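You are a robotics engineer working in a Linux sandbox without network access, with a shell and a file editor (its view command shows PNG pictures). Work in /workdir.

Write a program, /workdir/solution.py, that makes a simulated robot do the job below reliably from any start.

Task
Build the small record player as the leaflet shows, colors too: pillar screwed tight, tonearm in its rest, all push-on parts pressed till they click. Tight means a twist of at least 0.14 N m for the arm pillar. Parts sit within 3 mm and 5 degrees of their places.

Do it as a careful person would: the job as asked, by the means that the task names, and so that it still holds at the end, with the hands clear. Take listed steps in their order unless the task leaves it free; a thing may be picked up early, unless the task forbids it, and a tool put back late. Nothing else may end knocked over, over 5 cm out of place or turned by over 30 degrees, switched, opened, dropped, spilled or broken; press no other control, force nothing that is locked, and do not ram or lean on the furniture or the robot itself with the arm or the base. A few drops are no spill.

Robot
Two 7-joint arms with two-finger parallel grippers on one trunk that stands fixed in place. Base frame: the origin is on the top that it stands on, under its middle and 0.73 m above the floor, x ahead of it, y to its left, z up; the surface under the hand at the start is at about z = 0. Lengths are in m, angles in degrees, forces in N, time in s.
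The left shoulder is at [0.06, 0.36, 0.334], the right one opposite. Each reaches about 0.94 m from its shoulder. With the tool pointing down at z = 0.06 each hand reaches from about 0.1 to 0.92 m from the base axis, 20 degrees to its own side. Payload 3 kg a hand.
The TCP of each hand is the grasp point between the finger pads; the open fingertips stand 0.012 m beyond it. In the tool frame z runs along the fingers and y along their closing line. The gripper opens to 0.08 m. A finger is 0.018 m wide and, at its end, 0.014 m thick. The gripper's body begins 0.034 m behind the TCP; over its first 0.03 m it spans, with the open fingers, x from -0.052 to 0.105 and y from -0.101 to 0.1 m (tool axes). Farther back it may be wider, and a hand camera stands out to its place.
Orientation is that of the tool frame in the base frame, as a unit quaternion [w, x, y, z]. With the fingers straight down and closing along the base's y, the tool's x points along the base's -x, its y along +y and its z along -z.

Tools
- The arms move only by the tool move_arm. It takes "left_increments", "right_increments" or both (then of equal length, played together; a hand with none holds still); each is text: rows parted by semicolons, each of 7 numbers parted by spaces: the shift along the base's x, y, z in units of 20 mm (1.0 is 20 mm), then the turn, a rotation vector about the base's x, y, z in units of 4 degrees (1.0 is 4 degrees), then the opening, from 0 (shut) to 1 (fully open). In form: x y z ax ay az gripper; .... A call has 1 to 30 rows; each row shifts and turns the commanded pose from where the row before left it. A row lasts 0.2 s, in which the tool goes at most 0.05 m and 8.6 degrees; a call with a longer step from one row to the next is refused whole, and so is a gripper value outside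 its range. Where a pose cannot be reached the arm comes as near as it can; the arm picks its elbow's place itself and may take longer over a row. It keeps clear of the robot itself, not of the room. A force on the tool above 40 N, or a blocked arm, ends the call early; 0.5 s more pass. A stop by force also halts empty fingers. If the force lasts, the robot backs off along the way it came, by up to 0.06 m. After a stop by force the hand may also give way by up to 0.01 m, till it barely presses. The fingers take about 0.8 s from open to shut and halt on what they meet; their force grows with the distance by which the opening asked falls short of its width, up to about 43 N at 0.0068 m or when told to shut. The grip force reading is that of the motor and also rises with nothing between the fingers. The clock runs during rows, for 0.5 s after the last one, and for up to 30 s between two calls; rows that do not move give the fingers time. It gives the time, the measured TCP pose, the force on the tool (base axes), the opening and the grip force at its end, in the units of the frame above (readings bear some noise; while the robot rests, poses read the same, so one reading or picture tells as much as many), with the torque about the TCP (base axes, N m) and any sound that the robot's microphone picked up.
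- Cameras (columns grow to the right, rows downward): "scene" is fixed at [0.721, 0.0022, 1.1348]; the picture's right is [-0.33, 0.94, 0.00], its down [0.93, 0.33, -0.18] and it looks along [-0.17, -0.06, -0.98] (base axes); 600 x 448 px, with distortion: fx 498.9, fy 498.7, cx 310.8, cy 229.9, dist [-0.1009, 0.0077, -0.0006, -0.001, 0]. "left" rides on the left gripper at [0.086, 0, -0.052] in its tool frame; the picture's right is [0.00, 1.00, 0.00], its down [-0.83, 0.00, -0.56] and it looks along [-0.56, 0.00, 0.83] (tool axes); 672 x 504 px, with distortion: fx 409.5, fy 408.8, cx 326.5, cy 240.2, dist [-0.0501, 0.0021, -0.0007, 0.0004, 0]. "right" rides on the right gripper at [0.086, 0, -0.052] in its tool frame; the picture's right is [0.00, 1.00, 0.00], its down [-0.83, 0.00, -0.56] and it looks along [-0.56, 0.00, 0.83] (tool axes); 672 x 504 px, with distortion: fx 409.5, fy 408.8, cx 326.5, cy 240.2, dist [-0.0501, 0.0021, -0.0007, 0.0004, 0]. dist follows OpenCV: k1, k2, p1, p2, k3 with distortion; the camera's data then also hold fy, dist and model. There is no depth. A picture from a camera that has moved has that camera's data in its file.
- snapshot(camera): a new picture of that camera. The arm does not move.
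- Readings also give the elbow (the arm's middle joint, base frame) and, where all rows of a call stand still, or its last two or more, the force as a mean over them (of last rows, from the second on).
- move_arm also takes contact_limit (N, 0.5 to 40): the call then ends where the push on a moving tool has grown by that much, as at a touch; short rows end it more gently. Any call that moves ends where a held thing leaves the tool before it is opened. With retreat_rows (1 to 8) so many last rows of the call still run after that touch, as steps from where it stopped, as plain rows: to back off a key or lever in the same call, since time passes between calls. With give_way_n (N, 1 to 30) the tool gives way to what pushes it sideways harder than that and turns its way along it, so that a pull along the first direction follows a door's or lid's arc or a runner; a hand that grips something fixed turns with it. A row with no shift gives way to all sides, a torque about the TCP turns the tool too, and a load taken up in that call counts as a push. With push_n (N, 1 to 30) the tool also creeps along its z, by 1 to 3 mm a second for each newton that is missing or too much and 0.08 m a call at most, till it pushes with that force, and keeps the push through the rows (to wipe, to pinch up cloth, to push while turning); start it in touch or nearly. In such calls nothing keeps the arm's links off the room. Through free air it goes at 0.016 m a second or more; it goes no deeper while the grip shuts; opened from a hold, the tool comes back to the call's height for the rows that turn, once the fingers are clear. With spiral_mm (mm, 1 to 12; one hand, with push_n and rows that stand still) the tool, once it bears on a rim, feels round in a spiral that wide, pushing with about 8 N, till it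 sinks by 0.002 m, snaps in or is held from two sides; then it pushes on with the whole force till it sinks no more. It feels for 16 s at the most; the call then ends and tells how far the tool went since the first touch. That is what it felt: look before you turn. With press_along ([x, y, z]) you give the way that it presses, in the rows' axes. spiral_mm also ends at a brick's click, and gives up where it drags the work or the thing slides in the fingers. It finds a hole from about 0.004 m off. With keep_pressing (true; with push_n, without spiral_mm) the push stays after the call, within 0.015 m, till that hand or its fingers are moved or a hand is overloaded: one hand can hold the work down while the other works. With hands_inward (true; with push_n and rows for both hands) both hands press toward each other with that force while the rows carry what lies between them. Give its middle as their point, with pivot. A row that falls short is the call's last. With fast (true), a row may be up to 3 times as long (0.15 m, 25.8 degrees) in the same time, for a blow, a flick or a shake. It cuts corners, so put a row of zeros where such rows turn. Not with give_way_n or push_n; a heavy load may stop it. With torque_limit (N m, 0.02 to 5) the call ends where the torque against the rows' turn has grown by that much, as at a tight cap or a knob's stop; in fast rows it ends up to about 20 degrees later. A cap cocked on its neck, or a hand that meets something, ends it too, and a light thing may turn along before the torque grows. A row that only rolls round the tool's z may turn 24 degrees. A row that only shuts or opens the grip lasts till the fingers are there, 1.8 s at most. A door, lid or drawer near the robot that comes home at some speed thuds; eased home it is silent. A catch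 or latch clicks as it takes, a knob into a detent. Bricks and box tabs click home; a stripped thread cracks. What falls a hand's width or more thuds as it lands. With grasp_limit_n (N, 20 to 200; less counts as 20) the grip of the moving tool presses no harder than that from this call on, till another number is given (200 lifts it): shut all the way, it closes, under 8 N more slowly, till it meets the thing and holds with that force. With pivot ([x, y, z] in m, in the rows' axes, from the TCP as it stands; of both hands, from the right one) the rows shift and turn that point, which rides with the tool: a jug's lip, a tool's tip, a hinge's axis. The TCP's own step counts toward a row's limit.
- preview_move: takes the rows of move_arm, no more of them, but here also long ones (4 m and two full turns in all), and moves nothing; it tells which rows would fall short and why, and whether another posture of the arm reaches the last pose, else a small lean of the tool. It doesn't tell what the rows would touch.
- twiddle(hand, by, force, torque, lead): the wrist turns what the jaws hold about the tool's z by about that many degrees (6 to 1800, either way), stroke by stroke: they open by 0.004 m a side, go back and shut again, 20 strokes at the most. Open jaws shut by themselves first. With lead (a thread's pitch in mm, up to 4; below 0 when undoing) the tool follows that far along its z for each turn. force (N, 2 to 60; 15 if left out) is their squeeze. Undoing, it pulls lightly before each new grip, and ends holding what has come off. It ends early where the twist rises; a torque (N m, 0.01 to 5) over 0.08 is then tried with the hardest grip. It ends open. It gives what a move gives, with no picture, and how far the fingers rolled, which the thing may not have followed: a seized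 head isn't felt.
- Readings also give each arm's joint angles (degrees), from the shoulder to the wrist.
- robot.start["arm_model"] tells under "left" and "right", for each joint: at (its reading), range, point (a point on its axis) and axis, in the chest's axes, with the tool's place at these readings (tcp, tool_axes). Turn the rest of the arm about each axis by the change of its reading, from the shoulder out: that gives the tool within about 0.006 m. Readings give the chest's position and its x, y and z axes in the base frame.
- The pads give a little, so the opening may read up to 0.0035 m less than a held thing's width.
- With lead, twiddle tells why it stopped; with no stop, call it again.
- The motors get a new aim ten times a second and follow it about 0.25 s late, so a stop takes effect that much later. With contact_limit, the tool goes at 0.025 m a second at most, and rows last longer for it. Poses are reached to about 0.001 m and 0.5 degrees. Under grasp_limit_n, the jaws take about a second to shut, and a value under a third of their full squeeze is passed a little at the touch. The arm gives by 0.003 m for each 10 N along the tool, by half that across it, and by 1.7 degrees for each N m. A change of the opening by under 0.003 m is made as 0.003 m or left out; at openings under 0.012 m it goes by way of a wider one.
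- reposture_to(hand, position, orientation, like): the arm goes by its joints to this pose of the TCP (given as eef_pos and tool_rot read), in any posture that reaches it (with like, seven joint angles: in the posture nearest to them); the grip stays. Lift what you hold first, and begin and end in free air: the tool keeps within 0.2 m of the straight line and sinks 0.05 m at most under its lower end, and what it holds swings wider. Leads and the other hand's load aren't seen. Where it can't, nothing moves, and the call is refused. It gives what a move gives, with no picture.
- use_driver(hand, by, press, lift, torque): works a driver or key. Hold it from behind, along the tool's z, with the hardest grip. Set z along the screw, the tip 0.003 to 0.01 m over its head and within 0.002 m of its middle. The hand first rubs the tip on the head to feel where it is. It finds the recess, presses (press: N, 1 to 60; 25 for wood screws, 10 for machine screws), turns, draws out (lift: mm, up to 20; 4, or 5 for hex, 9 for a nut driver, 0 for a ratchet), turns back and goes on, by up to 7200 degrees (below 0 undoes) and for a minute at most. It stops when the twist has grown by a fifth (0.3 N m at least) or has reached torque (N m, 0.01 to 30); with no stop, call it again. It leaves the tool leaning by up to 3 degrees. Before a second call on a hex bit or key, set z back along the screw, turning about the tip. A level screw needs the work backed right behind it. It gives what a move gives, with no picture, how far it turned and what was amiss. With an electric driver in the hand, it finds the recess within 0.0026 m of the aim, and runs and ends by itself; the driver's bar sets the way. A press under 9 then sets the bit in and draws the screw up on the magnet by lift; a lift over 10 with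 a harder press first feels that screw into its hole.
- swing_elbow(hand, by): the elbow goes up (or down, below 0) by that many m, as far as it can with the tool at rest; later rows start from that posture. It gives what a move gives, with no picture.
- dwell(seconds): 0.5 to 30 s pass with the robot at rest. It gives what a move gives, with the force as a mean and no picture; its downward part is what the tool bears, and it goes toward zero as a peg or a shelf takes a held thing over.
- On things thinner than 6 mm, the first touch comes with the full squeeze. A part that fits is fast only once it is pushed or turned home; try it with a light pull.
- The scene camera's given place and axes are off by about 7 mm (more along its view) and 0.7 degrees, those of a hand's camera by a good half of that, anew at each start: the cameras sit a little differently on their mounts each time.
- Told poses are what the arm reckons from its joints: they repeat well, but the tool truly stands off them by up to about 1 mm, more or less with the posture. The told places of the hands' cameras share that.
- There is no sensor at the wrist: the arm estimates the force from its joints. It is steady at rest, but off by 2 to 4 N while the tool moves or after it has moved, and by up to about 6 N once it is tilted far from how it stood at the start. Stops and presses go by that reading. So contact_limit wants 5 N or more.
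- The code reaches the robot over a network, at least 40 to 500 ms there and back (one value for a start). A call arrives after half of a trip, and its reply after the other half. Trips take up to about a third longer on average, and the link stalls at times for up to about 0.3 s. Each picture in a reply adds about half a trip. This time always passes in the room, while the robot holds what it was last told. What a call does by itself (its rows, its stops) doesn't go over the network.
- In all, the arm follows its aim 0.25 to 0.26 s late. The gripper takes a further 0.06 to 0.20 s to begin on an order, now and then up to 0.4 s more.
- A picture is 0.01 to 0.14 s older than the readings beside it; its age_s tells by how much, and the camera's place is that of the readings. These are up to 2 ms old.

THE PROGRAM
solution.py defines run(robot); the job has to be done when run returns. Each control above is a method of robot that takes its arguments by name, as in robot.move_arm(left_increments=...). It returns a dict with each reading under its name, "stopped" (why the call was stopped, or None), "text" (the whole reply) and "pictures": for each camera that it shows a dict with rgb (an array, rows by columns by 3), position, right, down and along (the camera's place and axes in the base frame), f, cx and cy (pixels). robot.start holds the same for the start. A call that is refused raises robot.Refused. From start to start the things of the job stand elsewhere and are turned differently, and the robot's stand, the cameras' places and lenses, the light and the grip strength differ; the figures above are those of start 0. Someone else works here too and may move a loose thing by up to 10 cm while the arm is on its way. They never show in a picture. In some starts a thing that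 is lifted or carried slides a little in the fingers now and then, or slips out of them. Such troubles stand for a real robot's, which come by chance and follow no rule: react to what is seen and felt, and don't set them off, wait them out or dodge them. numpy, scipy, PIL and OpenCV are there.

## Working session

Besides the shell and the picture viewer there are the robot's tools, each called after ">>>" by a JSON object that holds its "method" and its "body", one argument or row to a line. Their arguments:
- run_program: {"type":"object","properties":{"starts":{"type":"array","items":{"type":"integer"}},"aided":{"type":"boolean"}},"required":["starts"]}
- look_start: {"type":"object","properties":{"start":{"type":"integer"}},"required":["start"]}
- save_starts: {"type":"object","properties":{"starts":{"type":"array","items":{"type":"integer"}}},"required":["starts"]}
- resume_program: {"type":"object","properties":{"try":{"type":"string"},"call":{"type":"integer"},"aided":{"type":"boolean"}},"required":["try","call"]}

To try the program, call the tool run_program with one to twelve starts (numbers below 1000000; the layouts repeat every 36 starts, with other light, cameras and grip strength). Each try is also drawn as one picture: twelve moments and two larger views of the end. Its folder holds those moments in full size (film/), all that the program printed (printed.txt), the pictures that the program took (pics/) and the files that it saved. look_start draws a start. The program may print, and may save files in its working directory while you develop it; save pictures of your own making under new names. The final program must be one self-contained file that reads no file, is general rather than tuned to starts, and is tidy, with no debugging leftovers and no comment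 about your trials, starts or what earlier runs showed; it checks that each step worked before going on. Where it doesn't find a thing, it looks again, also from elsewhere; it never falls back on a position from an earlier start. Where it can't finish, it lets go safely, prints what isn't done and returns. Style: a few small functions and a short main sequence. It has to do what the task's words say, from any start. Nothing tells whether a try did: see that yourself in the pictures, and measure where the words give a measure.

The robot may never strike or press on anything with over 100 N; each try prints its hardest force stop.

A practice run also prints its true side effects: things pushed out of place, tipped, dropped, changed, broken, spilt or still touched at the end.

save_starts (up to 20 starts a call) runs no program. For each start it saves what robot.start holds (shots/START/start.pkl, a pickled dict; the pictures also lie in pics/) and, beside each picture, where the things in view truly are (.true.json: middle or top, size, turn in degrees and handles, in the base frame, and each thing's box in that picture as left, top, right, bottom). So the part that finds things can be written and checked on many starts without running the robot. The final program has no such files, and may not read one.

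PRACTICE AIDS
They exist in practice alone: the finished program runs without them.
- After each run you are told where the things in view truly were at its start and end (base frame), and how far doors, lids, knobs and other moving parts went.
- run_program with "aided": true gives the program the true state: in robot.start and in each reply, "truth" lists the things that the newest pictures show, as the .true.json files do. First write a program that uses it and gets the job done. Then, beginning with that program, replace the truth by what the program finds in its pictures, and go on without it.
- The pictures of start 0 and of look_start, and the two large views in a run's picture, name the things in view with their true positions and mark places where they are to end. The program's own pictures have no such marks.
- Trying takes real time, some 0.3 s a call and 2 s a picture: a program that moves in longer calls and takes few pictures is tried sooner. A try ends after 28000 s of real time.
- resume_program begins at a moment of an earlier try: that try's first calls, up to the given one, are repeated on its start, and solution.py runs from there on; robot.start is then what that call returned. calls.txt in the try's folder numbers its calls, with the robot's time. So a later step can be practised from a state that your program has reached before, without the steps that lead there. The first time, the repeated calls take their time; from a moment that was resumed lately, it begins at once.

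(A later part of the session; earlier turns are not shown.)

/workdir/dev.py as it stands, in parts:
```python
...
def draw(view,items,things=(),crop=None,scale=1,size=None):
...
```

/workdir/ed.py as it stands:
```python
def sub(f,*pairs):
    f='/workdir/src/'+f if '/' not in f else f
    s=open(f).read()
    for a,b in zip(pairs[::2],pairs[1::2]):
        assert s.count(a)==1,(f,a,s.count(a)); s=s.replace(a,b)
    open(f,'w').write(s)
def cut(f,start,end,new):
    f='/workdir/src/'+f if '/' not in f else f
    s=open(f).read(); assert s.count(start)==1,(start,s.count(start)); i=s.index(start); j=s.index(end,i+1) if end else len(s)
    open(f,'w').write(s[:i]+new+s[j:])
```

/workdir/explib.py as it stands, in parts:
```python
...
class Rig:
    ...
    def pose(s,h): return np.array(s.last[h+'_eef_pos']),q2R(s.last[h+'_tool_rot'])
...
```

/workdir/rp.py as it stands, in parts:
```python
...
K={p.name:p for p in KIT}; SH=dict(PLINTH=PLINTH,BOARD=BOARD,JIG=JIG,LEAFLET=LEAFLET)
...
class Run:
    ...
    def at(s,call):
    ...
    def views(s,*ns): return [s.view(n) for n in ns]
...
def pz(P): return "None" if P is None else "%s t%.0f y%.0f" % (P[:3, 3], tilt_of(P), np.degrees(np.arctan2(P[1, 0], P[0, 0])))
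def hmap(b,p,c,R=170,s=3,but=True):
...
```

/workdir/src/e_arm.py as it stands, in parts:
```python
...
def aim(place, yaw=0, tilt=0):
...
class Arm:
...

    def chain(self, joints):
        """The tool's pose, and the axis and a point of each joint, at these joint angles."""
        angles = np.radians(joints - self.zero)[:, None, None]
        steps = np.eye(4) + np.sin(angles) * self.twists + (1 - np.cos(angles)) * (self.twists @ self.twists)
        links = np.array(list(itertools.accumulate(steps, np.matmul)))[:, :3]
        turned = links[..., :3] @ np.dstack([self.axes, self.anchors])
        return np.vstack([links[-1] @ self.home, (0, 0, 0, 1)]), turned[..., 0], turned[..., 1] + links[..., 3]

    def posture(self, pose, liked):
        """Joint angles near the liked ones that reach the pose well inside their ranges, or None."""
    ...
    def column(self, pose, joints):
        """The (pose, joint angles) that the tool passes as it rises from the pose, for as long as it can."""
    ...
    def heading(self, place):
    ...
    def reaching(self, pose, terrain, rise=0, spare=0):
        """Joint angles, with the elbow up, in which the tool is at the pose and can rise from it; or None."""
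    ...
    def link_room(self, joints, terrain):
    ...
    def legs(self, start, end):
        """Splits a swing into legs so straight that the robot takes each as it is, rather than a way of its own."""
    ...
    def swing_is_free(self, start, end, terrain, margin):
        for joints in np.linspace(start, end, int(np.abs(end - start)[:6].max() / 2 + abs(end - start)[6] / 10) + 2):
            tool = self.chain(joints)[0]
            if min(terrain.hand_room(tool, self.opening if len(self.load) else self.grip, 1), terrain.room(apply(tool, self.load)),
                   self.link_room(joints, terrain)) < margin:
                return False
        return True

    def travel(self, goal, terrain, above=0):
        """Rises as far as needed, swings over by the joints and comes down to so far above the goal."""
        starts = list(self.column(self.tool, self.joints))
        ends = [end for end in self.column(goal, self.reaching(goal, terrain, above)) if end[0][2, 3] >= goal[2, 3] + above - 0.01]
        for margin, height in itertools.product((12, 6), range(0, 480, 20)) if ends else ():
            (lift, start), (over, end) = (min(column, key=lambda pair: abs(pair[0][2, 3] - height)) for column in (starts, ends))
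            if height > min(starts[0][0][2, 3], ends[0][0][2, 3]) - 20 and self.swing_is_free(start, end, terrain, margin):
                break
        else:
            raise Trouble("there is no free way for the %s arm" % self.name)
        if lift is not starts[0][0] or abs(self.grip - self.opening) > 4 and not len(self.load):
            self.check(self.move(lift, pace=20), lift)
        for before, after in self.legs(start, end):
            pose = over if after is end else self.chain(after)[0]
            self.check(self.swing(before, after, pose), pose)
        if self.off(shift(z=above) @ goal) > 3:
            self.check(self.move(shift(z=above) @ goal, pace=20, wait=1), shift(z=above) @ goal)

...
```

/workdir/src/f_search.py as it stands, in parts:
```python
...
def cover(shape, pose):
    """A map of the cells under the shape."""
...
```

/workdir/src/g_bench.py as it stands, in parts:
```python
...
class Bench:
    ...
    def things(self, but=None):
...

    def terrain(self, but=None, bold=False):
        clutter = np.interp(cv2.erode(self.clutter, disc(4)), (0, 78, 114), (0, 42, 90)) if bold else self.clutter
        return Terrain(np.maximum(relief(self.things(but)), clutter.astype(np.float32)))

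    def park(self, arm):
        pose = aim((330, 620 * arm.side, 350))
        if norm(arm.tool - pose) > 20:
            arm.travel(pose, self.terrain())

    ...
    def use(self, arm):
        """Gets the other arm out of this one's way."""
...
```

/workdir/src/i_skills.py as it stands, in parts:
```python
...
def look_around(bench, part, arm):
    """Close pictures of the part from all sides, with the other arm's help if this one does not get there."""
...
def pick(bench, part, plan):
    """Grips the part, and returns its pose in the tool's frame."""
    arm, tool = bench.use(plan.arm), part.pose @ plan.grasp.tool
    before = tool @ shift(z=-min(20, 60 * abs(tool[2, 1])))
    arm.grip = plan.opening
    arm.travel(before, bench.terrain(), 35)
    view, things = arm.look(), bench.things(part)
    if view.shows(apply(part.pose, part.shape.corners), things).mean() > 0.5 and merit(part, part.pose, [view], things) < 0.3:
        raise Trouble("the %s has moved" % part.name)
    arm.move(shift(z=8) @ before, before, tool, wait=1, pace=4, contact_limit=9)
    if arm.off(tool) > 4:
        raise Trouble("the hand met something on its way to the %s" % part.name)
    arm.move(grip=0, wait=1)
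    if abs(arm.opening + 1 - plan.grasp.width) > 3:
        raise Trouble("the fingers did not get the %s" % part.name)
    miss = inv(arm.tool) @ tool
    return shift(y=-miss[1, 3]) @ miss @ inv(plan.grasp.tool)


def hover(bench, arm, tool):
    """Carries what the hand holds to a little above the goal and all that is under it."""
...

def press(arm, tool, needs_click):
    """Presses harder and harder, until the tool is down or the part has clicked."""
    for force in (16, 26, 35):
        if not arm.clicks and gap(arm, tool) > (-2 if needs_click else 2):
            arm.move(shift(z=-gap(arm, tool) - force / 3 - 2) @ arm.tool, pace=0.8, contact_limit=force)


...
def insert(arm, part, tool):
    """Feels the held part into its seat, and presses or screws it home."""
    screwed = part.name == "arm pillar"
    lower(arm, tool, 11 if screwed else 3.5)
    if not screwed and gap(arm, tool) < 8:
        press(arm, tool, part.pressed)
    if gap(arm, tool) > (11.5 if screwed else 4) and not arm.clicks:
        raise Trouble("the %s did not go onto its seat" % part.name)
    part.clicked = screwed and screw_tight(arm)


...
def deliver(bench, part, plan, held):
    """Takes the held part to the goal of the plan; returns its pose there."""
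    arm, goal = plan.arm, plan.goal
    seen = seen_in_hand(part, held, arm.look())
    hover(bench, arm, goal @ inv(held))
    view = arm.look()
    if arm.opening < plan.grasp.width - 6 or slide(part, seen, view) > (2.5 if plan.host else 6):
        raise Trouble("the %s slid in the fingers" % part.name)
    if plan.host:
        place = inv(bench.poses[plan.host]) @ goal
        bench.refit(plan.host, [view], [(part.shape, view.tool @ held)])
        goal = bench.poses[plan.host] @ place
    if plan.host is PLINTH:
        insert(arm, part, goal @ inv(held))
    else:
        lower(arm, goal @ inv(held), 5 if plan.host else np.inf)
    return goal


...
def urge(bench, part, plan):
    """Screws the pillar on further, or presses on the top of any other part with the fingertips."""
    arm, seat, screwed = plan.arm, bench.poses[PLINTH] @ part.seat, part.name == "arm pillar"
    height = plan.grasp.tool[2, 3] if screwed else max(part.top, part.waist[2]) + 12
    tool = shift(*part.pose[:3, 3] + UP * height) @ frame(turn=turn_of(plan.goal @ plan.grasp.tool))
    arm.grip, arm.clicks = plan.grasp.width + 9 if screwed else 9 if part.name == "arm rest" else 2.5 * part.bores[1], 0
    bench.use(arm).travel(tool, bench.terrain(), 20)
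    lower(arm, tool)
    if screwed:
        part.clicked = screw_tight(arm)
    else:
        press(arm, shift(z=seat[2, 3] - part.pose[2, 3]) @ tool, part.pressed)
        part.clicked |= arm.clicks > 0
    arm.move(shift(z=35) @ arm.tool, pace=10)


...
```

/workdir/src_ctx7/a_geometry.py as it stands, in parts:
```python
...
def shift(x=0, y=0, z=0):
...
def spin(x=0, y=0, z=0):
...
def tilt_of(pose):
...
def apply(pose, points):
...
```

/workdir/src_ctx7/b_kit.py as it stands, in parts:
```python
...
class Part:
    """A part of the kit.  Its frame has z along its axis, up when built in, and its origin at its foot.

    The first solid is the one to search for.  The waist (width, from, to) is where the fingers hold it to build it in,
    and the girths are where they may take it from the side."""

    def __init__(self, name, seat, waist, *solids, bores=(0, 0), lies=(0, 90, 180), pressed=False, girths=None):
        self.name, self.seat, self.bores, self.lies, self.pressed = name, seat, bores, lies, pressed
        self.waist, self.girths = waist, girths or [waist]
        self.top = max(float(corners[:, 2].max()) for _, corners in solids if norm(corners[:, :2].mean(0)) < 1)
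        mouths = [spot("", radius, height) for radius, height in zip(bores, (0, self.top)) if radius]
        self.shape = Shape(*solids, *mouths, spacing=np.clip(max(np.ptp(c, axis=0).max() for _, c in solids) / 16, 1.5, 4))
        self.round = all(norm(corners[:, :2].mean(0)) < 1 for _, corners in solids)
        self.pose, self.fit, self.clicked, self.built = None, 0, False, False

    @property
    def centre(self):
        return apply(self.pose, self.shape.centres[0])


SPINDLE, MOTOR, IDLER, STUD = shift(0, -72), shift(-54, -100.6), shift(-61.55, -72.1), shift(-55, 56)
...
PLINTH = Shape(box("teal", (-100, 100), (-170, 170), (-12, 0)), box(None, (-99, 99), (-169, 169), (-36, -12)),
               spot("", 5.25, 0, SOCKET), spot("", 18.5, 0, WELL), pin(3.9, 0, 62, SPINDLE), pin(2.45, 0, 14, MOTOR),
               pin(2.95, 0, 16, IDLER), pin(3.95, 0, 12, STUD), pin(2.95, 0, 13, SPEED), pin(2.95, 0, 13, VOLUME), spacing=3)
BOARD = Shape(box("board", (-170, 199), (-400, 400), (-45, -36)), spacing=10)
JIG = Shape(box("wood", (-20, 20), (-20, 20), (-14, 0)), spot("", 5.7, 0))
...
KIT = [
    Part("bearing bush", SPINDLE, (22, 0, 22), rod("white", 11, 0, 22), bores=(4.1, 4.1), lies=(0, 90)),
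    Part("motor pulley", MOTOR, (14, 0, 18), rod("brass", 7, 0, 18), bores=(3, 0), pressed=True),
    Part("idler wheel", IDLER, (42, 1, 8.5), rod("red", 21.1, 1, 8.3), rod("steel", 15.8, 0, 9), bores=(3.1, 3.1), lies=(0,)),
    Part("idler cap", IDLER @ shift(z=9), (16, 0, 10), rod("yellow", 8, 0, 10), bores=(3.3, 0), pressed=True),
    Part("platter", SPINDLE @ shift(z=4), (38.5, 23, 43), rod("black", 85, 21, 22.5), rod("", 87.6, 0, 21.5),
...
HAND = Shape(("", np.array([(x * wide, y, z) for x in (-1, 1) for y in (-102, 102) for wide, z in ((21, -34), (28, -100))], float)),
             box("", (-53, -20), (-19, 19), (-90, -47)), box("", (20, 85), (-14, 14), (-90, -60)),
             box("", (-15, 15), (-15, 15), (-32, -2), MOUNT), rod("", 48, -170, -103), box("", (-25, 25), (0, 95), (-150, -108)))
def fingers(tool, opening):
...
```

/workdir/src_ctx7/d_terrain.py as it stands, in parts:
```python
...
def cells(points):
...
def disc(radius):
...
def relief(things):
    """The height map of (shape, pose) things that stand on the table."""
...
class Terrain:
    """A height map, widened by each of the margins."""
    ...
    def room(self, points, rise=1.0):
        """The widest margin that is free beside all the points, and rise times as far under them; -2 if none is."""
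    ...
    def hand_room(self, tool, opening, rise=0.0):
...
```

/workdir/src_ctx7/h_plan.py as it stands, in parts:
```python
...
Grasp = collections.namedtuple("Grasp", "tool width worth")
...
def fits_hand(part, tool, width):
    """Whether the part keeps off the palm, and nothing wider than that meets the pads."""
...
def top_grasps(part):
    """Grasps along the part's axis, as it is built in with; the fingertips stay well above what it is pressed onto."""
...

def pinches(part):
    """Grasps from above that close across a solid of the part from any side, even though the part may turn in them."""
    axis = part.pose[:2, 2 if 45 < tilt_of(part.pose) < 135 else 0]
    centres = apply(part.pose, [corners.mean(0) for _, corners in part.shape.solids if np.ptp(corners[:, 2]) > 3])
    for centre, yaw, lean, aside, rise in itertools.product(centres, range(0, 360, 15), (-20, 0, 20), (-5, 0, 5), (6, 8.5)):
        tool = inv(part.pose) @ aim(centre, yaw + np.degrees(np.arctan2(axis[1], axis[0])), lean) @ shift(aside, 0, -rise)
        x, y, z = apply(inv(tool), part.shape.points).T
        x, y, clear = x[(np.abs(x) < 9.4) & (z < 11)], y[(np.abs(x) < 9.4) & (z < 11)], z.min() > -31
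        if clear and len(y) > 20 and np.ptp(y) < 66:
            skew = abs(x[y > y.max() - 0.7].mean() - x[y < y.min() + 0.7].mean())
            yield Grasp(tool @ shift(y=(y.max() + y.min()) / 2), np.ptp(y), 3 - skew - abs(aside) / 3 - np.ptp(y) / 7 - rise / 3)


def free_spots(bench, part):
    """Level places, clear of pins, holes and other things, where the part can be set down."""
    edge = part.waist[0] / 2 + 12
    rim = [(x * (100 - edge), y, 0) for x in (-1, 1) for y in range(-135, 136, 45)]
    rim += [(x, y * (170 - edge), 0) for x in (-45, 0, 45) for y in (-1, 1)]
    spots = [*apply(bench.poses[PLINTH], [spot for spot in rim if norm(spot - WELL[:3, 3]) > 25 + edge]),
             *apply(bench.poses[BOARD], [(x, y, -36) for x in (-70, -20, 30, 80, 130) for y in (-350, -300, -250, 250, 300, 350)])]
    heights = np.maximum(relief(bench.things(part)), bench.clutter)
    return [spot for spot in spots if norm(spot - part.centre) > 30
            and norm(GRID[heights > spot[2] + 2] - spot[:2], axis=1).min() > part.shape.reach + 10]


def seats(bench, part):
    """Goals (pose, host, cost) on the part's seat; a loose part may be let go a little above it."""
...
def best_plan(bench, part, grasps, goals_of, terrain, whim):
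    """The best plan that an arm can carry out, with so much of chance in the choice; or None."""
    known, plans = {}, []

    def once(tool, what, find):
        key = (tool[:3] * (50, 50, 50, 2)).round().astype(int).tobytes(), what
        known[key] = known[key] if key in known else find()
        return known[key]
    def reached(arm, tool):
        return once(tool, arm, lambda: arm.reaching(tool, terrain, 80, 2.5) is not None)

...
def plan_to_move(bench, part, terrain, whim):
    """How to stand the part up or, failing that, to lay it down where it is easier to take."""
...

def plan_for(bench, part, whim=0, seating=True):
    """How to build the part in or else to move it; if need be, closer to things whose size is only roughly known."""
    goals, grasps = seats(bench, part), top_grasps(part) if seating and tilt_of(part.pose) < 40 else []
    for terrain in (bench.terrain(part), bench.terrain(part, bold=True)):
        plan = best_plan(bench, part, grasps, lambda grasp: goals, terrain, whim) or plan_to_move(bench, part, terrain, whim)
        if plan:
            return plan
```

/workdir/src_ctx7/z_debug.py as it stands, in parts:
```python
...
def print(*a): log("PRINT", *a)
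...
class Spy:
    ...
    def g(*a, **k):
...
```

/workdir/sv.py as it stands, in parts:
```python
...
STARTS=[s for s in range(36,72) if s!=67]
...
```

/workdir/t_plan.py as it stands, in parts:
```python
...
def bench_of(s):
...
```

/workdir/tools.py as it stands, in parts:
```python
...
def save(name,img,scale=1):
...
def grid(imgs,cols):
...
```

```bash
cd /workdir && export OMP_NUM_THREADS=1 OPENBLAS_NUM_THREADS=1
cat > e1.py <<'E'
from ed import *
cut('h_plan.py','def pinches(part):','def free_spots','''def pinches(part):
    """Grasps from above, across a solid of the part from any side, in which it neither turns nor squeezes out."""
    def between(tool, reach=9.4):
        x, y, z = apply(inv(tool), part.shape.points).T
        return np.r_[0, y[(np.abs(x) < reach) & (z < 11)]]

    axis = part.pose[:2, 2 if 45 < tilt_of(part.pose) < 135 else 0]
    centres = apply(part.pose, [corners.mean(0) for _, corners in part.shape.solids if np.ptp(corners[:, 2]) > 3])
    for centre, yaw, lean, aside, rise in itertools.product(centres, range(0, 360, 15), (-20, 0, 20), (-5, 0, 5), (6, 8.5)):
        tool = inv(part.pose) @ aim(centre, yaw + np.degrees(np.arctan2(axis[1], axis[0])), lean) @ shift(aside, 0, -rise)
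        y = between(tool)
        width, tool = np.ptp(y), tool @ shift(y=(y.max() + y.min()) / 2)
        if (len(y) > 20 and width < 66 and fits_hand(part, tool, width) and np.ptp(between(tool, 13)) < width + 1
                and min(np.ptp(between(tool @ spin(z=turn))) for turn in (-12, 12)) > width - 0.3):
            yield Grasp(tool, width, 3 - abs(aside) / 3 - width / 7 - rise / 3)


''')
cut('h_plan.py','def plan_for(',None,'''def plan_for(bench, part, whim=0, seating=True):
    """How to build the part in or else to move it; if need be, hoping that unknown things are lower than they might be."""
    goals, grasps = seats(bench, part), top_grasps(part) if seating and tilt_of(part.pose) < 40 else []
    for terrain in (bench.terrain(part, share) for share in (1, 0.8, 0.6, 0.4)):
        plan = best_plan(bench, part, grasps, lambda grasp: goals, terrain, whim) or plan_to_move(bench, part, terrain, whim)
        if plan:
            return plan
''')
cut('g_bench.py','    def terrain(self','    def park','''    def terrain(self, but=None, share=1):
        clutter = self.clutter if share == 1 else share * cv2.erode(self.clutter, disc(3))
        return Terrain(np.maximum(relief(self.things(but)), clutter))

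''')
sub('i_skills.py','''    arm.grip = plan.opening
    arm.travel(before, bench.terrain(), 35)
''','''    arm.grip, terrain = plan.opening, bench.terrain(part)
    arm.travel(before, bench.terrain(), next(up for up in range(35, 400, 20) if terrain.hand_room(shift(z=up) @ before, arm.grip) >= 0))
''')
sub('e_arm.py','''        for margin, height in itertools.product((12, 6), range(0, 480, 20)) if ends else ():
            (lift, start), (over, end) = (min(column, key=lambda pair: abs(pair[0][2, 3] - height)) for column in (starts, ends))
            if height > min(starts[0][0][2, 3], ends[0][0][2, 3]) - 20 and self.swing_is_free(start, end, terrain, margin):
                break
''','''        for detour, margin, height in itertools.product((False, True), (12, 6), range(0, 480, 20)) if ends else ():
            (lift, start), (over, end) = (min(column, key=lambda pair: abs(pair[0][2, 3] - height)) for column in (starts, ends))
            raised = np.array([self.heading((lift + over)[:3, 3] / 2) * self.axes[0, 2], 10, 0, 95, 0, 75, end[6]])
            swings = [(start, raised), (raised, end)] if detour else [(start, end)]
            if height > min(starts[0][0][2, 3], ends[0][0][2, 3]) - 20 and all(self.swing_is_free(*swing, terrain, margin) for swing in swings):
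                break
''','for before, after in self.legs(start, end):','for before, after in (leg for swing in swings for leg in self.legs(*swing)):',
'"""Rises as far as needed, swings over by the joints and comes down to so far above the goal."""','"""Rises as far as needed, swings over by the joints, if need be by way of a raised posture, and comes down above the goal."""')
sub('i_skills.py','''def press(arm, tool, needs_click):
    """Presses harder and harder, until the tool is down or the part has clicked."""
    for force in (16, 26, 35):''','''def press(arm, tool, needs_click, forces):
    """Presses with one force after the other, until the tool is down or the part has clicked."""
    for force in forces:''','press(arm, tool, part.pressed)\n    if gap','press(arm, tool, part.pressed, [16])\n    if gap','@ tool, part.pressed)','@ tool, part.pressed, [16, 26, 35])')
E
python e1.py; ./mk; cat > t1.py <<'E'
from rp import *
p=K['arm rest']
for name,call in (('017_start197',335),('017_start197',415),('017_start197',575),('016_start156',405),('016_start156',432),('016_start156',513)):
  r=Run(name); b=r.at(call); print(name,call,pz(p.pose),[ (round(g.worth,1),round(g.width)) for g in list(pinches(p))[::9]])
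  t=time.time(); plan=plan_for(b,p); 
  if plan is None: print('NONE'); continue
  tool=p.pose@plan.grasp.tool; a=plan.arm
  print('  ',a.name,'worth %.1f width %.1f'%(plan.grasp.worth,plan.grasp.width),plan.grasp.tool[:3,3],'lean %.0f roll %.0f'%(180-tilt_of(tool),np.degrees(np.arcsin(tool[2,1]))),[b.terrain(p,s).hand_room(tool,plan.grasp.width+7) for s in (1,.8,.6,.4)],pz(plan.goal),'%.0fs'%(time.time()-t), a.chain(np.array([0,10,0,95,0,75,0]))[0][:3,3])
E
python t1.py
```

```text
1434 solution.py
017_start197 335 [457.41 434.    17.2 ] t90 y-87 [(np.float64(-1.2), 16), (np.float64(-2.1), 16), (np.float64(-8.7), 56), (np.float64(-7.8), 56), (np.float64(-1.2), 16), (np.float64(-7.8), 56), (np.float64(-8.7), 56), (np.float64(-2.1), 16), (np.float64(-8.7), 56), (np.float64(-7.8), 56), (np.float64(-1.2), 16), (np.float64(-2.1), 16), (np.float64(-8.7), 56), (np.float64(-7.8), 56), (np.float64(-3.5), 20), (np.float64(-2.7), 20), (np.float64(-8.7), 56), (np.float64(-2.7), 20), (np.float64(-3.5), 20), (np.float64(-7.8), 56), (np.float64(-3.5), 20), (np.float64(-2.7), 20), (np.float64(-8.7), 56), (np.float64(-9.5), 56), (np.float64(-3.5), 20), (np.float64(-4.4), 20), (np.float64(-7.0), 56), (np.float64(-4.6), 22)]
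   left worth 2.8 width 16.0 [-10.51   2.7   16.92] lean 20 roll -8 [np.int64(2), np.int64(6), np.int64(6), np.int64(6)] [616.53  95.44  52.89] t90 y90 6s [676.48 359.95 404.23]
017_start197 415 [443.9  494.6    7.81] t88 y-84 [(np.float64(-2.9), 16), (np.float64(-2.1), 16), (np.float64(-8.6), 56), (np.float64(-8.7), 56), (np.float64(-2.9), 16), (np.float64(-2.1), 16), (np.float64(-7.8), 56), (np.float64(-2.0), 15), (np.float64(-2.1), 16), (np.float64(-9.5), 56), (np.float64(-2.1), 16), (np.float64(-7.1), 56), (np.float64(-7.1), 56), (np.float64(-2.5), 13), (np.float64(-3.7), 15), (np.float64(-2.1), 16), (np.float64(-2.9), 16), (np.float64(-9.6), 56), (np.float64(-7.1), 56), (np.float64(-3.8), 16), (np.float64(-1.3), 16), (np.float64(-9.6), 56), (np.float64(-8.7), 56)]
   left worth -8.6 width 55.8 [-2.68  7.38 28.07] lean 20 roll -0 [np.int64(-4), np.int64(-2), np.int64(8), np.int64(8)] [616.29  94.62  55.75] t90 y90 9s [676.48 359.95 404.23]
017_start197 575 [454.92 490.57   7.93] t90 y-94 [(np.float64(-3.7), 16), (np.float64(-1.2), 16), (np.float64(-9.5), 56), (np.float64(-7.0), 56), (np.float64(-3.7), 16), (np.float64(-9.5), 56), (np.float64(-8.7), 56), (np.float64(-3.7), 16), (np.float64(-2.1), 16), (np.float64(-7.0), 56), (np.float64(-9.5), 56), (np.float64(-3.7), 16), (np.float64(-9.5), 56), (np.float64(-7.0), 56), (np.float64(-3.6), 20), (np.float64(-4.4), 20), (np.float64(-7.0), 56), (np.float64(-2.7), 20), (np.float64(-3.6), 20), (np.float64(-9.5), 56), (np.float64(-1.9), 20), (np.float64(-4.4), 20), (np.float64(-7.0), 56), (np.float64(-7.8), 56), (np.float64(-1.9), 20), (np.float64(-4.4), 20), (np.float64(-7.0), 56)]
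   left worth -7.8 width 56.0 [-7.42  4.19 27.99] lean 20 roll -0 [np.int64(-4), np.int64(-2), np.int64(6), np.int64(8)] [616.33  94.49  53.84] t90 y90 9s [676.48 359.95 404.23]
016_start156 405 [408.63 411.84   7.31] t88 y-90 [(np.float64(-2.9), 16), (np.float64(-2.1), 16), (np.float64(-8.6), 56), (np.float64(-8.7), 56), (np.float64(-2.9), 16), (np.float64(-2.1), 16), (np.float64(-7.8), 56), (np.float64(-2.0), 15), (np.float64(-2.1), 16), (np.float64(-9.5), 56), (np.float64(-2.1), 16), (np.float64(-7.1), 56), (np.float64(-7.1), 56), (np.float64(-2.5), 13), (np.float64(-2.9), 16), (np.float64(-3.8), 16), (np.float64(-1.3), 16), (np.float64(-7.9), 56), (np.float64(-8.7), 56), (np.float64(-2.1), 16), (np.float64(-2.9), 16), (np.float64(-9.6), 56), (np.float64(-7.1), 56)]
   left worth -8.6 width 55.8 [-2.67  7.38 28.06] lean 20 roll -0 [np.int64(-4), np.int64(-4), np.int64(4), np.int64(4)] [574.26 350.36  19.54] t90 y-90 8s [676.16 360.06 404.21]
016_start156 432 [411.45 418.52   8.  ] t85 y-87 [(np.float64(-1.2), 16), (np.float64(-2.1), 16), (np.float64(-8.8), 57), (np.float64(-7.8), 56), (np.float64(-1.2), 16), (np.float64(-7.8), 56), (np.float64(-8.8), 57), (np.float64(-2.1), 16), (np.float64(-8.8), 57), (np.float64(-8.8), 57), (np.float64(-1.2), 16), (np.float64(-2.1), 16), (np.float64(-8.8), 57), (np.float64(-8.0), 57), (np.float64(-3.1), 17), (np.float64(-4.4), 20), (np.float64(-1.9), 20), (np.float64(-9.6), 57), (np.float64(-1.9), 20), (np.float64(-4.4), 20), (np.float64(-7.1), 57), (np.float64(-2.9), 21)]
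   left worth -3.1 width 11.4 [-0.73 14.36 57.93] lean 20 roll 0 [np.int64(-4), np.int64(6), np.int64(8), np.int64(8)] [624.3  300.41  19.59] t90 y-90 6s [676.16 360.06 404.21]
016_start156 513 [408.3  434.52   7.78] t90 y-66 [(np.float64(-1.2), 16), (np.float64(-2.1), 16), (np.float64(-8.7), 56), (np.float64(-7.8), 56), (np.float64(-1.2), 16), (np.float64(-7.8), 56), (np.float64(-8.7), 56), (np.float64(-2.9), 16), (np.float64(-8.7), 56), (np.float64(-7.8), 56), (np.float64(-1.3), 16), (np.float64(-2.9), 16), (np.float64(-7.8), 56), (np.float64(-8.7), 56), (np.float64(-3.6), 20), (np.float64(-2.7), 20), (np.float64(-7.0), 56), (np.float64(-7.8), 56), (np.float64(-3.6), 20), (np.float64(-2.7), 20), (np.float64(-7.0), 56), (np.float64(-2.7), 20), (np.float64(-3.6), 20), (np.float64(-7.8), 56), (np.float64(-3.6), 20), (np.float64(-2.7), 20), (np.float64(-7.0), 56), (np.float64(-7.8), 56)]
   left worth -9.5 width 56.0 [-9.85 -0.38 28.  ] lean 20 roll -0 [np.int64(-4), np.int64(-2), np.int64(2), np.int64(2)] [574.26 350.36  17.7 ] t90 y-90 9s [676.16 360.06 404.21]
```

```bash
cd /workdir && export OMP_NUM_THREADS=1 OPENBLAS_NUM_THREADS=1; cat > e1.py <<'E'
from ed import *
sub('h_plan.py','''    def between(tool, reach=9.4):
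        x, y, z = apply(inv(tool), part.shape.points).T
        return np.r_[0, y[(np.abs(x) < reach) & (z < 11)]]
''','''    def between(tool, beyond=0):
        x, y, z = apply(inv(tool), part.shape.points).T
        return np.r_[0, y[(np.abs(x) < 9.4 + beyond) & (z < 11 + beyond)]]
''','between(tool, 13)','between(tool, 3.5)',
'    known, plans = {}, []\n','    known, plans, highest = {}, [], bench.terrain(part)\n','arm.reaching(tool, terrain, 80, 2.5)','arm.reaching(tool, highest, 80, 2.5)')
sub('i_skills.py','''    arm.grip, terrain = plan.opening, bench.terrain(part)
    arm.travel(before, bench.terrain(), next(up for up in range(35, 400, 20) if terrain.hand_room(shift(z=up) @ before, arm.grip) >= 0))
''','''    arm.grip = plan.opening
    arm.travel(before, bench.terrain(), 35)
''')
sub('e_arm.py','''            if min(terrain.hand_room(tool, self.opening if len(self.load) else self.grip, 1), terrain.room(apply(tool, self.load)),
                   self.link_room(joints, terrain)) < margin:
''','''            if min(terrain.hand_room(tool, self.span, 1), terrain.room(apply(tool, self.load)), self.link_room(joints, terrain)) < margin:
''','''    def chain(self''','''    @property
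    def span(self):
        return self.opening if len(self.load) else self.grip

    def chain(self''','''        starts = list(self.column(self.tool, self.joints))
''','''        above = next(up for up in itertools.count(above, 10) if terrain.hand_room(shift(z=up) @ goal, self.span) >= 0)
        starts = list(self.column(self.tool, self.joints))
''','abs(self.grip - self.opening) > 4 and not len(self.load)','abs(self.span - self.opening) > 4',
'"""Rises as far as needed, swings over by the joints, if need be by way of a raised posture, and comes down above the goal."""',
'''"""Rises, swings over by the joints, if need be by way of a raised posture, and comes down over the goal.

        It stops so far above the goal, or higher if the hand might touch something there."""''')
E
python e1.py; ./mk; python t1.py | grep -v "^01"; cat > t_hard.py <<'E'
"""plan + travel feasibility for parts placed near clutter"""
from t_plan import *
class Fake:
    pass
def fly(arm):
    def move(*poses,**k):
        for P in poses:
            for Q in [shift(*(P-arm.tool)[:3,3]*f)@arm.tool for f in np.linspace(0,1,2+int(norm((P-arm.tool)[:3,3])/20))]:
                j=arm.posture(Q,arm.joints); arm.joints=arm.joints if j is None else j
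            arm.tool=P
    def swing(s,e,P): arm.joints,arm.tool=e,P; arm.swings+=1
    arm.move,arm.swing,arm.look,arm.swings=move,swing,lambda:None,0
def attempt(b,p,whim=0):
    for a in b.arms: a.load=np.zeros((0,3))
    look_around(b,p,b.arms[int(p.centre[1]<0)])
    plan=plan_for(b,p,whim)
    if plan is None: return None,'NONE'
    arm,tool=b.use(plan.arm),p.pose@plan.grasp.tool; before=tool@shift(z=-min(20,60*abs(tool[2,1]))); arm.grip=arm.opening=plan.opening
    share=next((s for s in (1,.8,.6,.4) if b.terrain(p,s).hand_room(tool,plan.grasp.width+7)>=0),0)
    tag='%s%s%s'%('=' if plan.host is PLINTH else '|' if plan.goal[2,2]>.9 else '_','' if plan.grasp.worth>0 else ' w%.0f'%plan.grasp.worth,'' if share==1 else ' s%.1f'%share)
    try:
        arm.travel(before,b.terrain(),35); arm.move(tool); held=inv(plan.grasp.tool); P=p.pose; p.pose=None; arm.load=apply(held,p.shape.corners); arm.opening=plan.grasp.width
        try: hover(b,arm,plan.goal@inv(held))
        finally: p.pose=P
        arm.move(plan.goal@inv(held)); arm.move(shift(z=35)@arm.tool); arm.load=np.zeros((0,3))
    except Trouble as t: return None,tag+' NOWAY'
    return plan,tag
def chain(b,p):
    tags=[]
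    for k in range(5):
        try: plan,tag=attempt(b,p)
        except Trouble: plan,tag=None,'NOLOOK'
        tags.append(tag)
        if plan is None or plan.host is PLINTH: break
        p.pose=plan.goal
    return tags
def one(s):
    rng=np.random.default_rng(s+int(os.environ.get('SEED',0))); b=bench_of(s); msg=''; n=0; T0=time.time()
    for a in b.arms: fly(a)
    for p in KIT:
        if p.pose is None: continue
        if 'SEED' in os.environ:
            H=np.maximum(relief(b.things(p)),cv2.erode(b.clutter,disc(3))); P0=p.pose
            for _ in range(300):
                a=rng.uniform(0,6.28); r=rng.uniform(40,100); P=shift(r*np.cos(a),r*np.sin(a))@P0
                under=H[cv2.dilate(cover(p.shape,P).astype(np.uint8),disc(2))>0]; near=b.clutter[cv2.dilate(cover(p.shape,P).astype(np.uint8),disc(20))>0]
                if np.ptp(under)<1 and under.max()<12 and near.max()>40 and P[0,3]<b.poses[BOARD][0,3]+190: p.pose=shift(z=under.max()-apply(P,p.shape.corners)[:,2].min())@P; break
            else: p.built=True; p.pose=b.poses[PLINTH]@p.seat; continue
        rel=inv(b.poses[PLINTH])@p.pose; P0=p.pose; tags=chain(b,p); n+=1
        if any(len(t)>1 for t in tags) or len(tags)>3: msg+=' [%s t%.0f %d,%d: %s]'%(p.name.split()[-1],tilt_of(rel),rel[0,3],rel[1,3],','.join(tags))
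        if 'NO' in tags[-1]: pickle.dump((s,p.name,P0),open('tmp/none_%d_%s.pkl'%(s,p.name.split()[-1]),'wb'))
        p.built=True; p.pose=b.poses[PLINTH]@p.seat
    print(s,n,'%.0fs'%(time.time()-T0),msg,flush=True)
if __name__=='__main__':
    from multiprocessing import Pool
    with Pool(2) as p: p.map(one,[int(a) for a in sys.argv[1:]] or STARTS,1)
E
rm -f tmp/none_*; nproc; (python t_hard.py > tmp/hard0.txt 2>&1; SEED=1 python t_hard.py > tmp/hard1.txt 2>&1) > /dev/null 2>&1 &
sleep 400; cat tmp/hard0.txt
```

```text
1440 solution.py
   left worth 2.8 width 16.0 [-10.51   2.7   16.92] lean 20 roll -8 [np.int64(2), np.int64(6), np.int64(6), np.int64(6)] [616.53  95.44  52.89] t90 y90 7s [676.48 359.95 404.23]
   left worth -8.7 width 56.4 [-2.68  6.39 28.33] lean 20 roll -0 [np.int64(-4), np.int64(-4), np.int64(8), np.int64(8)] [616.29  94.62  55.75] t90 y90 10s [676.48 359.95 404.23]
   left worth -8.7 width 56.0 [-7.66  5.76 27.99] lean 20 roll -0 [np.int64(-4), np.int64(-2), np.int64(6), np.int64(8)] [616.33  94.49  53.84] t90 y90 10s [676.48 359.95 404.23]
   left worth -8.6 width 55.8 [-2.67  7.38 28.06] lean 20 roll -0 [np.int64(-4), np.int64(-4), np.int64(4), np.int64(4)] [574.26 350.36  19.54] t90 y-90 10s [676.16 360.06 404.21]
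   left worth -3.1 width 11.4 [-0.73 14.36 57.93] lean 20 roll 0 [np.int64(-4), np.int64(6), np.int64(8), np.int64(8)] [574.26 350.36  19.55] t90 y-90 6s [676.16 360.06 404.21]
   left worth -9.5 width 56.0 [-9.85 -0.38 28.  ] lean 20 roll -0 [np.int64(-4), np.int64(-2), np.int64(2), np.int64(2)] [560.3  324.61  17.68] t90 y-30 9s [676.16 360.06 404.21]
1
36 15 36s  [rest t90 -2,429: _ w-1,|,=]
37 15 75s  [pulley t162 140,-408: _,_,|,=]
38 15 46s  [rest t90 -73,315: _ w-1,|,=]
39 15 36s  [rest t88 -184,338: _ w-9,|,=]
40 15 53s  [cap t165 -72,-409: _ s0.8,_,_,|,=]
41 15 38s  [rest t90 -169,409: _ w-4,|,=]
42 15 39s 
43 15 44s 
44 15 45s  [pulley t90 207,-238: _ w-4,|,=] [rest t90 -147,358: _ w-1,|,=]
45 15 43s 
46 15 37s  [rest t90 -119,363: _ w-3,|,=]
47 15 35s 
48 15 57s  [rest t87 -108,411: _ w-9 s0.6,|,=]
49 15 58s  [pulley t72 -55,-403: _ s0.8,|,=]
50 15 51s  [rest t90 -103,273: _ w-7,_,|,=] [speaker t0 -164,375: = w-3]
51 15 40s 
```

```bash
cd /workdir && W=190 ./lg 017_start199 "tonearm" | cut -c1-190 | head -40; grep -B3 -A2 "passed its" runs/017_start20[03]/log.txt | cut -c23-200
```

```text
==== tonearm #528 wall 1542
locate fit 1.26 [382.4 107.1 8.] t0 y-97 TRUE d[0.9 -1.7 1.5] t0 y-7.0
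plan_for right FINAL lean 0>0 room 0,8 worth 2.0 grasp [0. 0. 22.9] goal [460. 55.7 74.8] t0 y-0
 #544 r move {'cl': 9} p[382.1 107. 36.7] w27.2 F[-3.6 0.3 1.7] Tz-0.12 row 10: CONTACT
PRINT Trying again: the hand met something on its way to the tonearm
locate fit 1.23 [382.4 107.1 7.9] t0 y-97 TRUE d[0.9 -1.7 1.6] t0 y-7.0
plan_for right FINAL lean 0>0 room 0,8 worth 2.0 grasp [0. 0. 22.9] goal [460. 55.7 74.8] t0 y-0
 #560 r move {'cl': 9} p[381.5 108.6 33.7] w26.2 F[-5.2 -1.1 3.7] Tz0.01 
 #561 r move p[382. 108.2 33.1] w18.6 F[-4.5 -1.1 3.3] Tz-0.06 
seen_in_hand v562 change [-0.9 -0.1 0.2][0. -1.5 0.2] fit 1.12 TRUE d[1. -2.2 1.5] t0 y-7.0
seen_in_hand v566 change [1.6 0.2 -1.3][0. 1.6 -0.2] fit 1.17 TRUE d[2.3 -0.5 2.3] t0 y90.0
slide 1.00
refit 1 [-0.9 0.3 -0.][-0. -0. -0.1]
insert to [458.2 56.1 100.]
 #568 r move {'cl': 7} p[457.6 55.8 100.9] w18.6 F[-1.9 1.9 0.2] Tz-0.04 
inserted: off [-0.6 -0.3 0.9] clicks 0 False
refit 4 [0.1 0.4 -0.][-0. 0. -0.]
seat_error fit 1.13 [-0. -0.2 0.6][0.1 0.3 -0.1] TRUE d[0.9 -1.4 0.7] t0 y90.0
txt-seat_error fit 0.94 [0.2 0.2 1.2][ 0.1  0.1 -0.5] TRUE d[ 0.4 -0.   0.4] t0 y-90.0 (1s)
txt-   #368 l move {'contact_limit': 7} p[535.8  55.9 103. ] w9.2 F[-0.4 -0.1  2.2] Tz0.02 
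txt-   #369 l move {'contact_limit': 16} p[537.2  55.3 102.2] w9.2 F[-2.2  1.7 17.1] Tz0.09 
txt:   #370 l move {'contact_limit': 26} p[536.8  55.3 101.3] w9.2 F[-1.9  0.6  3.7] Tz0.07 heard: snap / stopped in row 15 (left hand): the force on the tool passed its limit at
txt-tour [374, 376, 378, 380] (0s)
txt-refit 4 [ 0.2 -0.1 -0. ][0. 0. 0.]

txt-slide 0.05 (0s)
txt-refit 1 [-0.4 -0.7  0. ][ 0. -0. -0.]
txt-   #397 l move {'contact_limit': 7} p[450.2 411.5  51. ] w15.0 F[-2.8 -1.7  1.4] Tz-0.21 stopped in row 10 (left hand): the force on the tool changed by as much as was asked;
txt:   #398 l move  p[451.2 411.6  52. ] w27.0 F[-2.8 -1.6  1.5] Tz-0.56 stopped in row 1 (left hand): the force on the tool passed its limit at 40 N (the readings are from after
txt-tour [403, 405, 407, 409] (0s)
txt-PRINT Trying again: the arm rest is not where it was

txt-seat_error fit 0.90 [0.  0.2 1.3][-0.   0.1 -0.3] TRUE d[-0.1  0.1  1.1] t0 y-90.0 (1s)
txt-   #494 l move {'contact_limit': 7} p[585.8 156.1 101.3] w9.8 F[-0.5 -0.9  0.9] Tz-0.14 
txt-   #495 l move {'contact_limit': 16} p[587.8 155.9 100.9] w9.9 F[-3.4 -1.  15.2] Tz-0.17 
txt:   #496 l move {'contact_limit': 26} p[587.2 155.8  99.9] w9.8 F[-0.4 -2.   2.3] Tz-0.09 heard: snap / stopped in row 14 (left hand): the force on the tool passed its limit a
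txt-tour [500, 502, 504, 506] (0s)
txt-refit 4 [ 0.1  0.  -0. ][0. 0. 0.]
```

```bash
cd /workdir && W=200 ./lg 017_start203 "arm rest" | cut -c1-200 | head -40; cat tmp/hard0.txt | tail -19
```

```text
==== arm rest #374 wall 926
locate fit 1.27 [626.3 397.7 16.7] t90 y129 TRUE d[0.1 0.4 0.2] t90 y130.0
plan_for left step lean 24>66 room 12,2 worth 7.8 grasp [-8.7 1.1 34.5] goal [447.3 419.8 11.5] t0 y120
 #389 l move {'cl': 9} p[653. 420. 24.8] w31.4 F[-2.6 -0.1 1.9] Tz0.00 
seen_in_hand v391 change [-0.2 0.1 -0.7][0.1 -0.7 -0.3] fit 1.19 TRUE d[-0.5 0.8 0.5] t90 y130.0
seen_in_hand v395 change [-0.3 -0. 0.3][0.1 0.1 -0.1] fit 1.18 TRUE d[-1.4 1.8 0.2] t1 y-148.0
slide 0.05
refit 1 [-0.4 -0.7 0.][0. -0. -0.]
 #397 l move {'cl': 7} p[450.2 411.5 51.] w15.0 F[-2.8 -1.7 1.4] Tz-0.21 row 10: CONTACT
 #398 l move p[451.2 411.6 52.] w27.0 F[-2.8 -1.6 1.5] Tz-0.56 row 1: the force on the tool passed its limit at 40 N (the readings are from after the stop)
PRINT Trying again: the arm rest is not where it was
locate fit 1.16 [426.4 439.3 28.5] t105 y-106 TRUE d[-0.6 0.4 -0.3] t105 y167.0
plan_for left step lean 8>12 room 14,22 worth 8.3 grasp [-8.8 1.4 34.9] goal [518.2 450.8 17.4] t90 y90
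 #423 l move {'cl': 9} p[432.5 474.7 27.9] w30.9 F[0.3 -1.5 0.3] Tz-0.09 
seen_in_hand v425 change [0.5 0.2 -0.7][0. -0.3 0.3] fit 1.16 TRUE d[-0.8 1.2 -0.3] t104 y166.0
seen_in_hand v429 change [-0.9 -0.1 0.8][0. -0.2 -0.2] fit 1.21 TRUE d[1.1 1.1 -0.6] t89 y90.0
slide 0.10
 #431 l move {'cl': 7} p[552.8 450.5 25.9] w14.8 F[0. -1.6 -0.5] Tz-0.12 
locate fit 1.23 [519.3 451.1 16.8] t90 y91 TRUE d[-0.3 1. 0.3] t90 y90.0
plan_for left step lean 24>66 room 12,2 worth 7.8 grasp [-8.6 1.4 34.5] goal [446.8 419. 11.5] t0 y-170
 #447 l move {'cl': 9} p[553.2 450.8 24.9] w30.9 F[-0.3 -0.5 2.5] Tz-0.09 
seen_in_hand v449 change [0.1 -0.1 -0.6][-0. -0. 0.1] fit 1.16 TRUE d[-0.8 1.1 0.4] t90 y90.0
seen_in_hand v453 change [-0.6 0. 0.5][0. -0. -0.1] fit 1.28 TRUE d[-1.7 0.1 0.4] t0 y-79.0
slide 0.09
refit 1 [0.5 0.7 -0.][-0. 0. -0.2]
 #455 l move {'cl': 7} p[455.2 419.9 45.6] w15.0 F[-1.9 -2.1 3.5] Tz-0.32 
locate fit 1.04 [446.9 419.6 11.] t0 y-170 TRUE d[-0. 0.5 -0.] t0 y-80.0
plan_for left FINAL lean 0>0 room 22,12 worth 2.2 grasp [0. 0. 62.4] goal [587. 157.3 32.9] t0 y-180
 #471 l move {'cl': 9} p[447.4 418.8 73.4] w33.6 F[-0.4 -1.8 0.] Tz-0.04 
seen_in_hand v473 change [-0.9 -0.1 0.][0.2 0.4 -1.6] fit 1.05 TRUE d[-0.6 0.9 0.] t1 y-80.0
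seen_in_hand v477 change [-0.4 -0.1 0.2][0.2 -0.3 0.6] fit 0.88 TRUE d[0.5 0.7 0.3] t1 y-90.0
slide 0.12
refit 1 [-1. -1. 0.][-0. 0. -0.]
insert to [586.2 156.1 95.3]
 #479 l move {'cl': 7} p[586.5 156.3 96.5] w17.9 F[-1.3 -2.1 0.1] Tz-0.09 row 11: CONTACT
inserted: off [0.3 0.2 1.2] clicks 0 False
refit 4 [0.1 -0.3 0.][0. 0. 0.]
seat_error fit 0.90 [0. 0.2 1.3][-0. 0.1 -0.3] TRUE d[-0.1 0.1 1.1] t0 y-90.0
 #494 l move {'cl': 7} p[585.8 156.1 101.3] w9.8 F[-0.5 -0.9 0.9] Tz-0.14 
 #495 l move {'cl': 16} p[587.8 155.9 100.9] w9.9 F[-3.4 -1. 15.2] Tz-0.17 
36 15 36s  [rest t90 -2,429: _ w-1,|,=]
37 15 75s  [pulley t162 140,-408: _,_,|,=]
38 15 46s  [rest t90 -73,315: _ w-1,|,=]
39 15 36s  [rest t88 -184,338: _ w-9,|,=]
40 15 53s  [cap t165 -72,-409: _ s0.8,_,_,|,=]
41 15 38s  [rest t90 -169,409: _ w-4,|,=]
42 15 39s 
43 15 44s 
44 15 45s  [pulley t90 207,-238: _ w-4,|,=] [rest t90 -147,358: _ w-1,|,=]
45 15 43s 
46 15 37s  [rest t90 -119,363: _ w-3,|,=]
47 15 35s 
48 15 57s  [rest t87 -108,411: _ w-9 s0.6,|,=]
49 15 58s  [pulley t72 -55,-403: _ s0.8,|,=]
50 15 51s  [rest t90 -103,273: _ w-7,_,|,=] [speaker t0 -164,375: = w-3]
51 15 40s 
```

```bash
cd /workdir && export OMP_NUM_THREADS=1 OPENBLAS_NUM_THREADS=1; rm -f tmp/*.png; cat > t1.py <<'E'
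from rp import *
r=Run('017_start203'); b=r.at(390); p=K['arm rest']
V=r.views(395,403,405)
tool=V[0].tool.copy(); tool[:3,3]=(450.2,411.5,51); print(pz(tool),tool[:3,:3])
ims=[draw(V[0],[(JIG,b.poses[JIG])],())]+[draw(v,[(HAND,tool)]+fingers(tool,27),()) for v in V[1:]]
ims+=[np.pad(cv2.resize(hmap(b,p,tool[:3,3]),(504,504)),((0,0),(0,168),(0,0)))]
save('a.png',grid(ims,2))
pts=apply(tool,HAND.points); H=np.maximum(relief(b.things(p)),b.clutter); d=pts[:,2]-H[cells(pts)]; k=np.argsort(d)[:5]; print(d[k],pts[k],HAND.points[k])
E
python t1.py
```

```text
[450.2 411.5  51. ] t114 y114 [[-0.16  0.92 -0.36]
 [ 0.37  0.39  0.84]
 [ 0.91  0.   -0.41]]
[11.06 11.59 11.77 11.93 11.95] [[466.5  324.56  31.23]
 [468.87 324.28  31.76]
 [467.4  322.43  32.25]
 [468.   322.29  32.42]
 [467.3  322.66  32.43]] [[-53.   -19.   -71.03]
 [-53.   -16.93 -72.32]
 [-53.   -19.   -73.56]
 [-53.   -18.51 -73.96]
 [-52.73 -19.   -73.4 ]]
```

View /workdir/tmp/a.png

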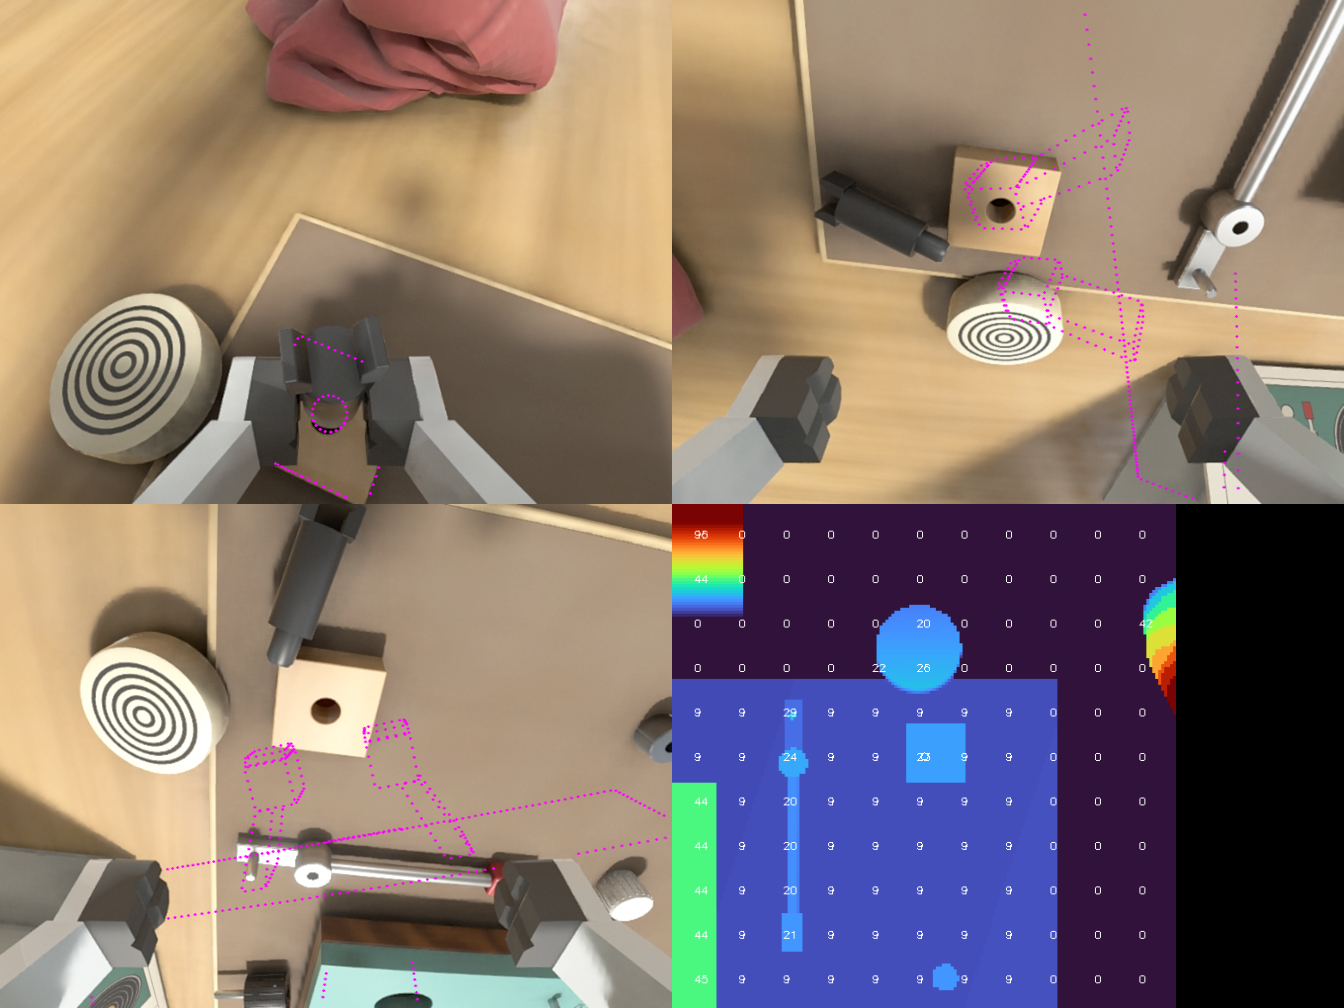

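```bash
cd /workdir && python - <<'E'
from ed import *
sub('i_skills.py','5 if plan.host else np.inf','3.5 if plan.host else np.inf')
E
sleep 560; tail -n +17 tmp/hard0.txt
```

```text
53 15 35s 
52 15 42s 
55 15 30s 
54 15 49s  [pulley t90 209,-383: _ w-4,|,=]
56 15 27s 
57 15 38s 
58 15 45s 
59 15 33s 
60 15 34s  [pulley t90 33,-424: _ s0.8,|,=]
61 15 24s 
62 15 39s  [pulley t90 134,-434: _ w-2 s0.8,|,=]
63 15 45s  [rest t91 -95,354: _ w-4,|,=]
64 15 27s 
65 15 37s 
66 15 29s 
68 15 39s  [rest t87 -103,442: | s0.6,=]
69 15 32s 
70 15 42s 
71 15 40s 
```

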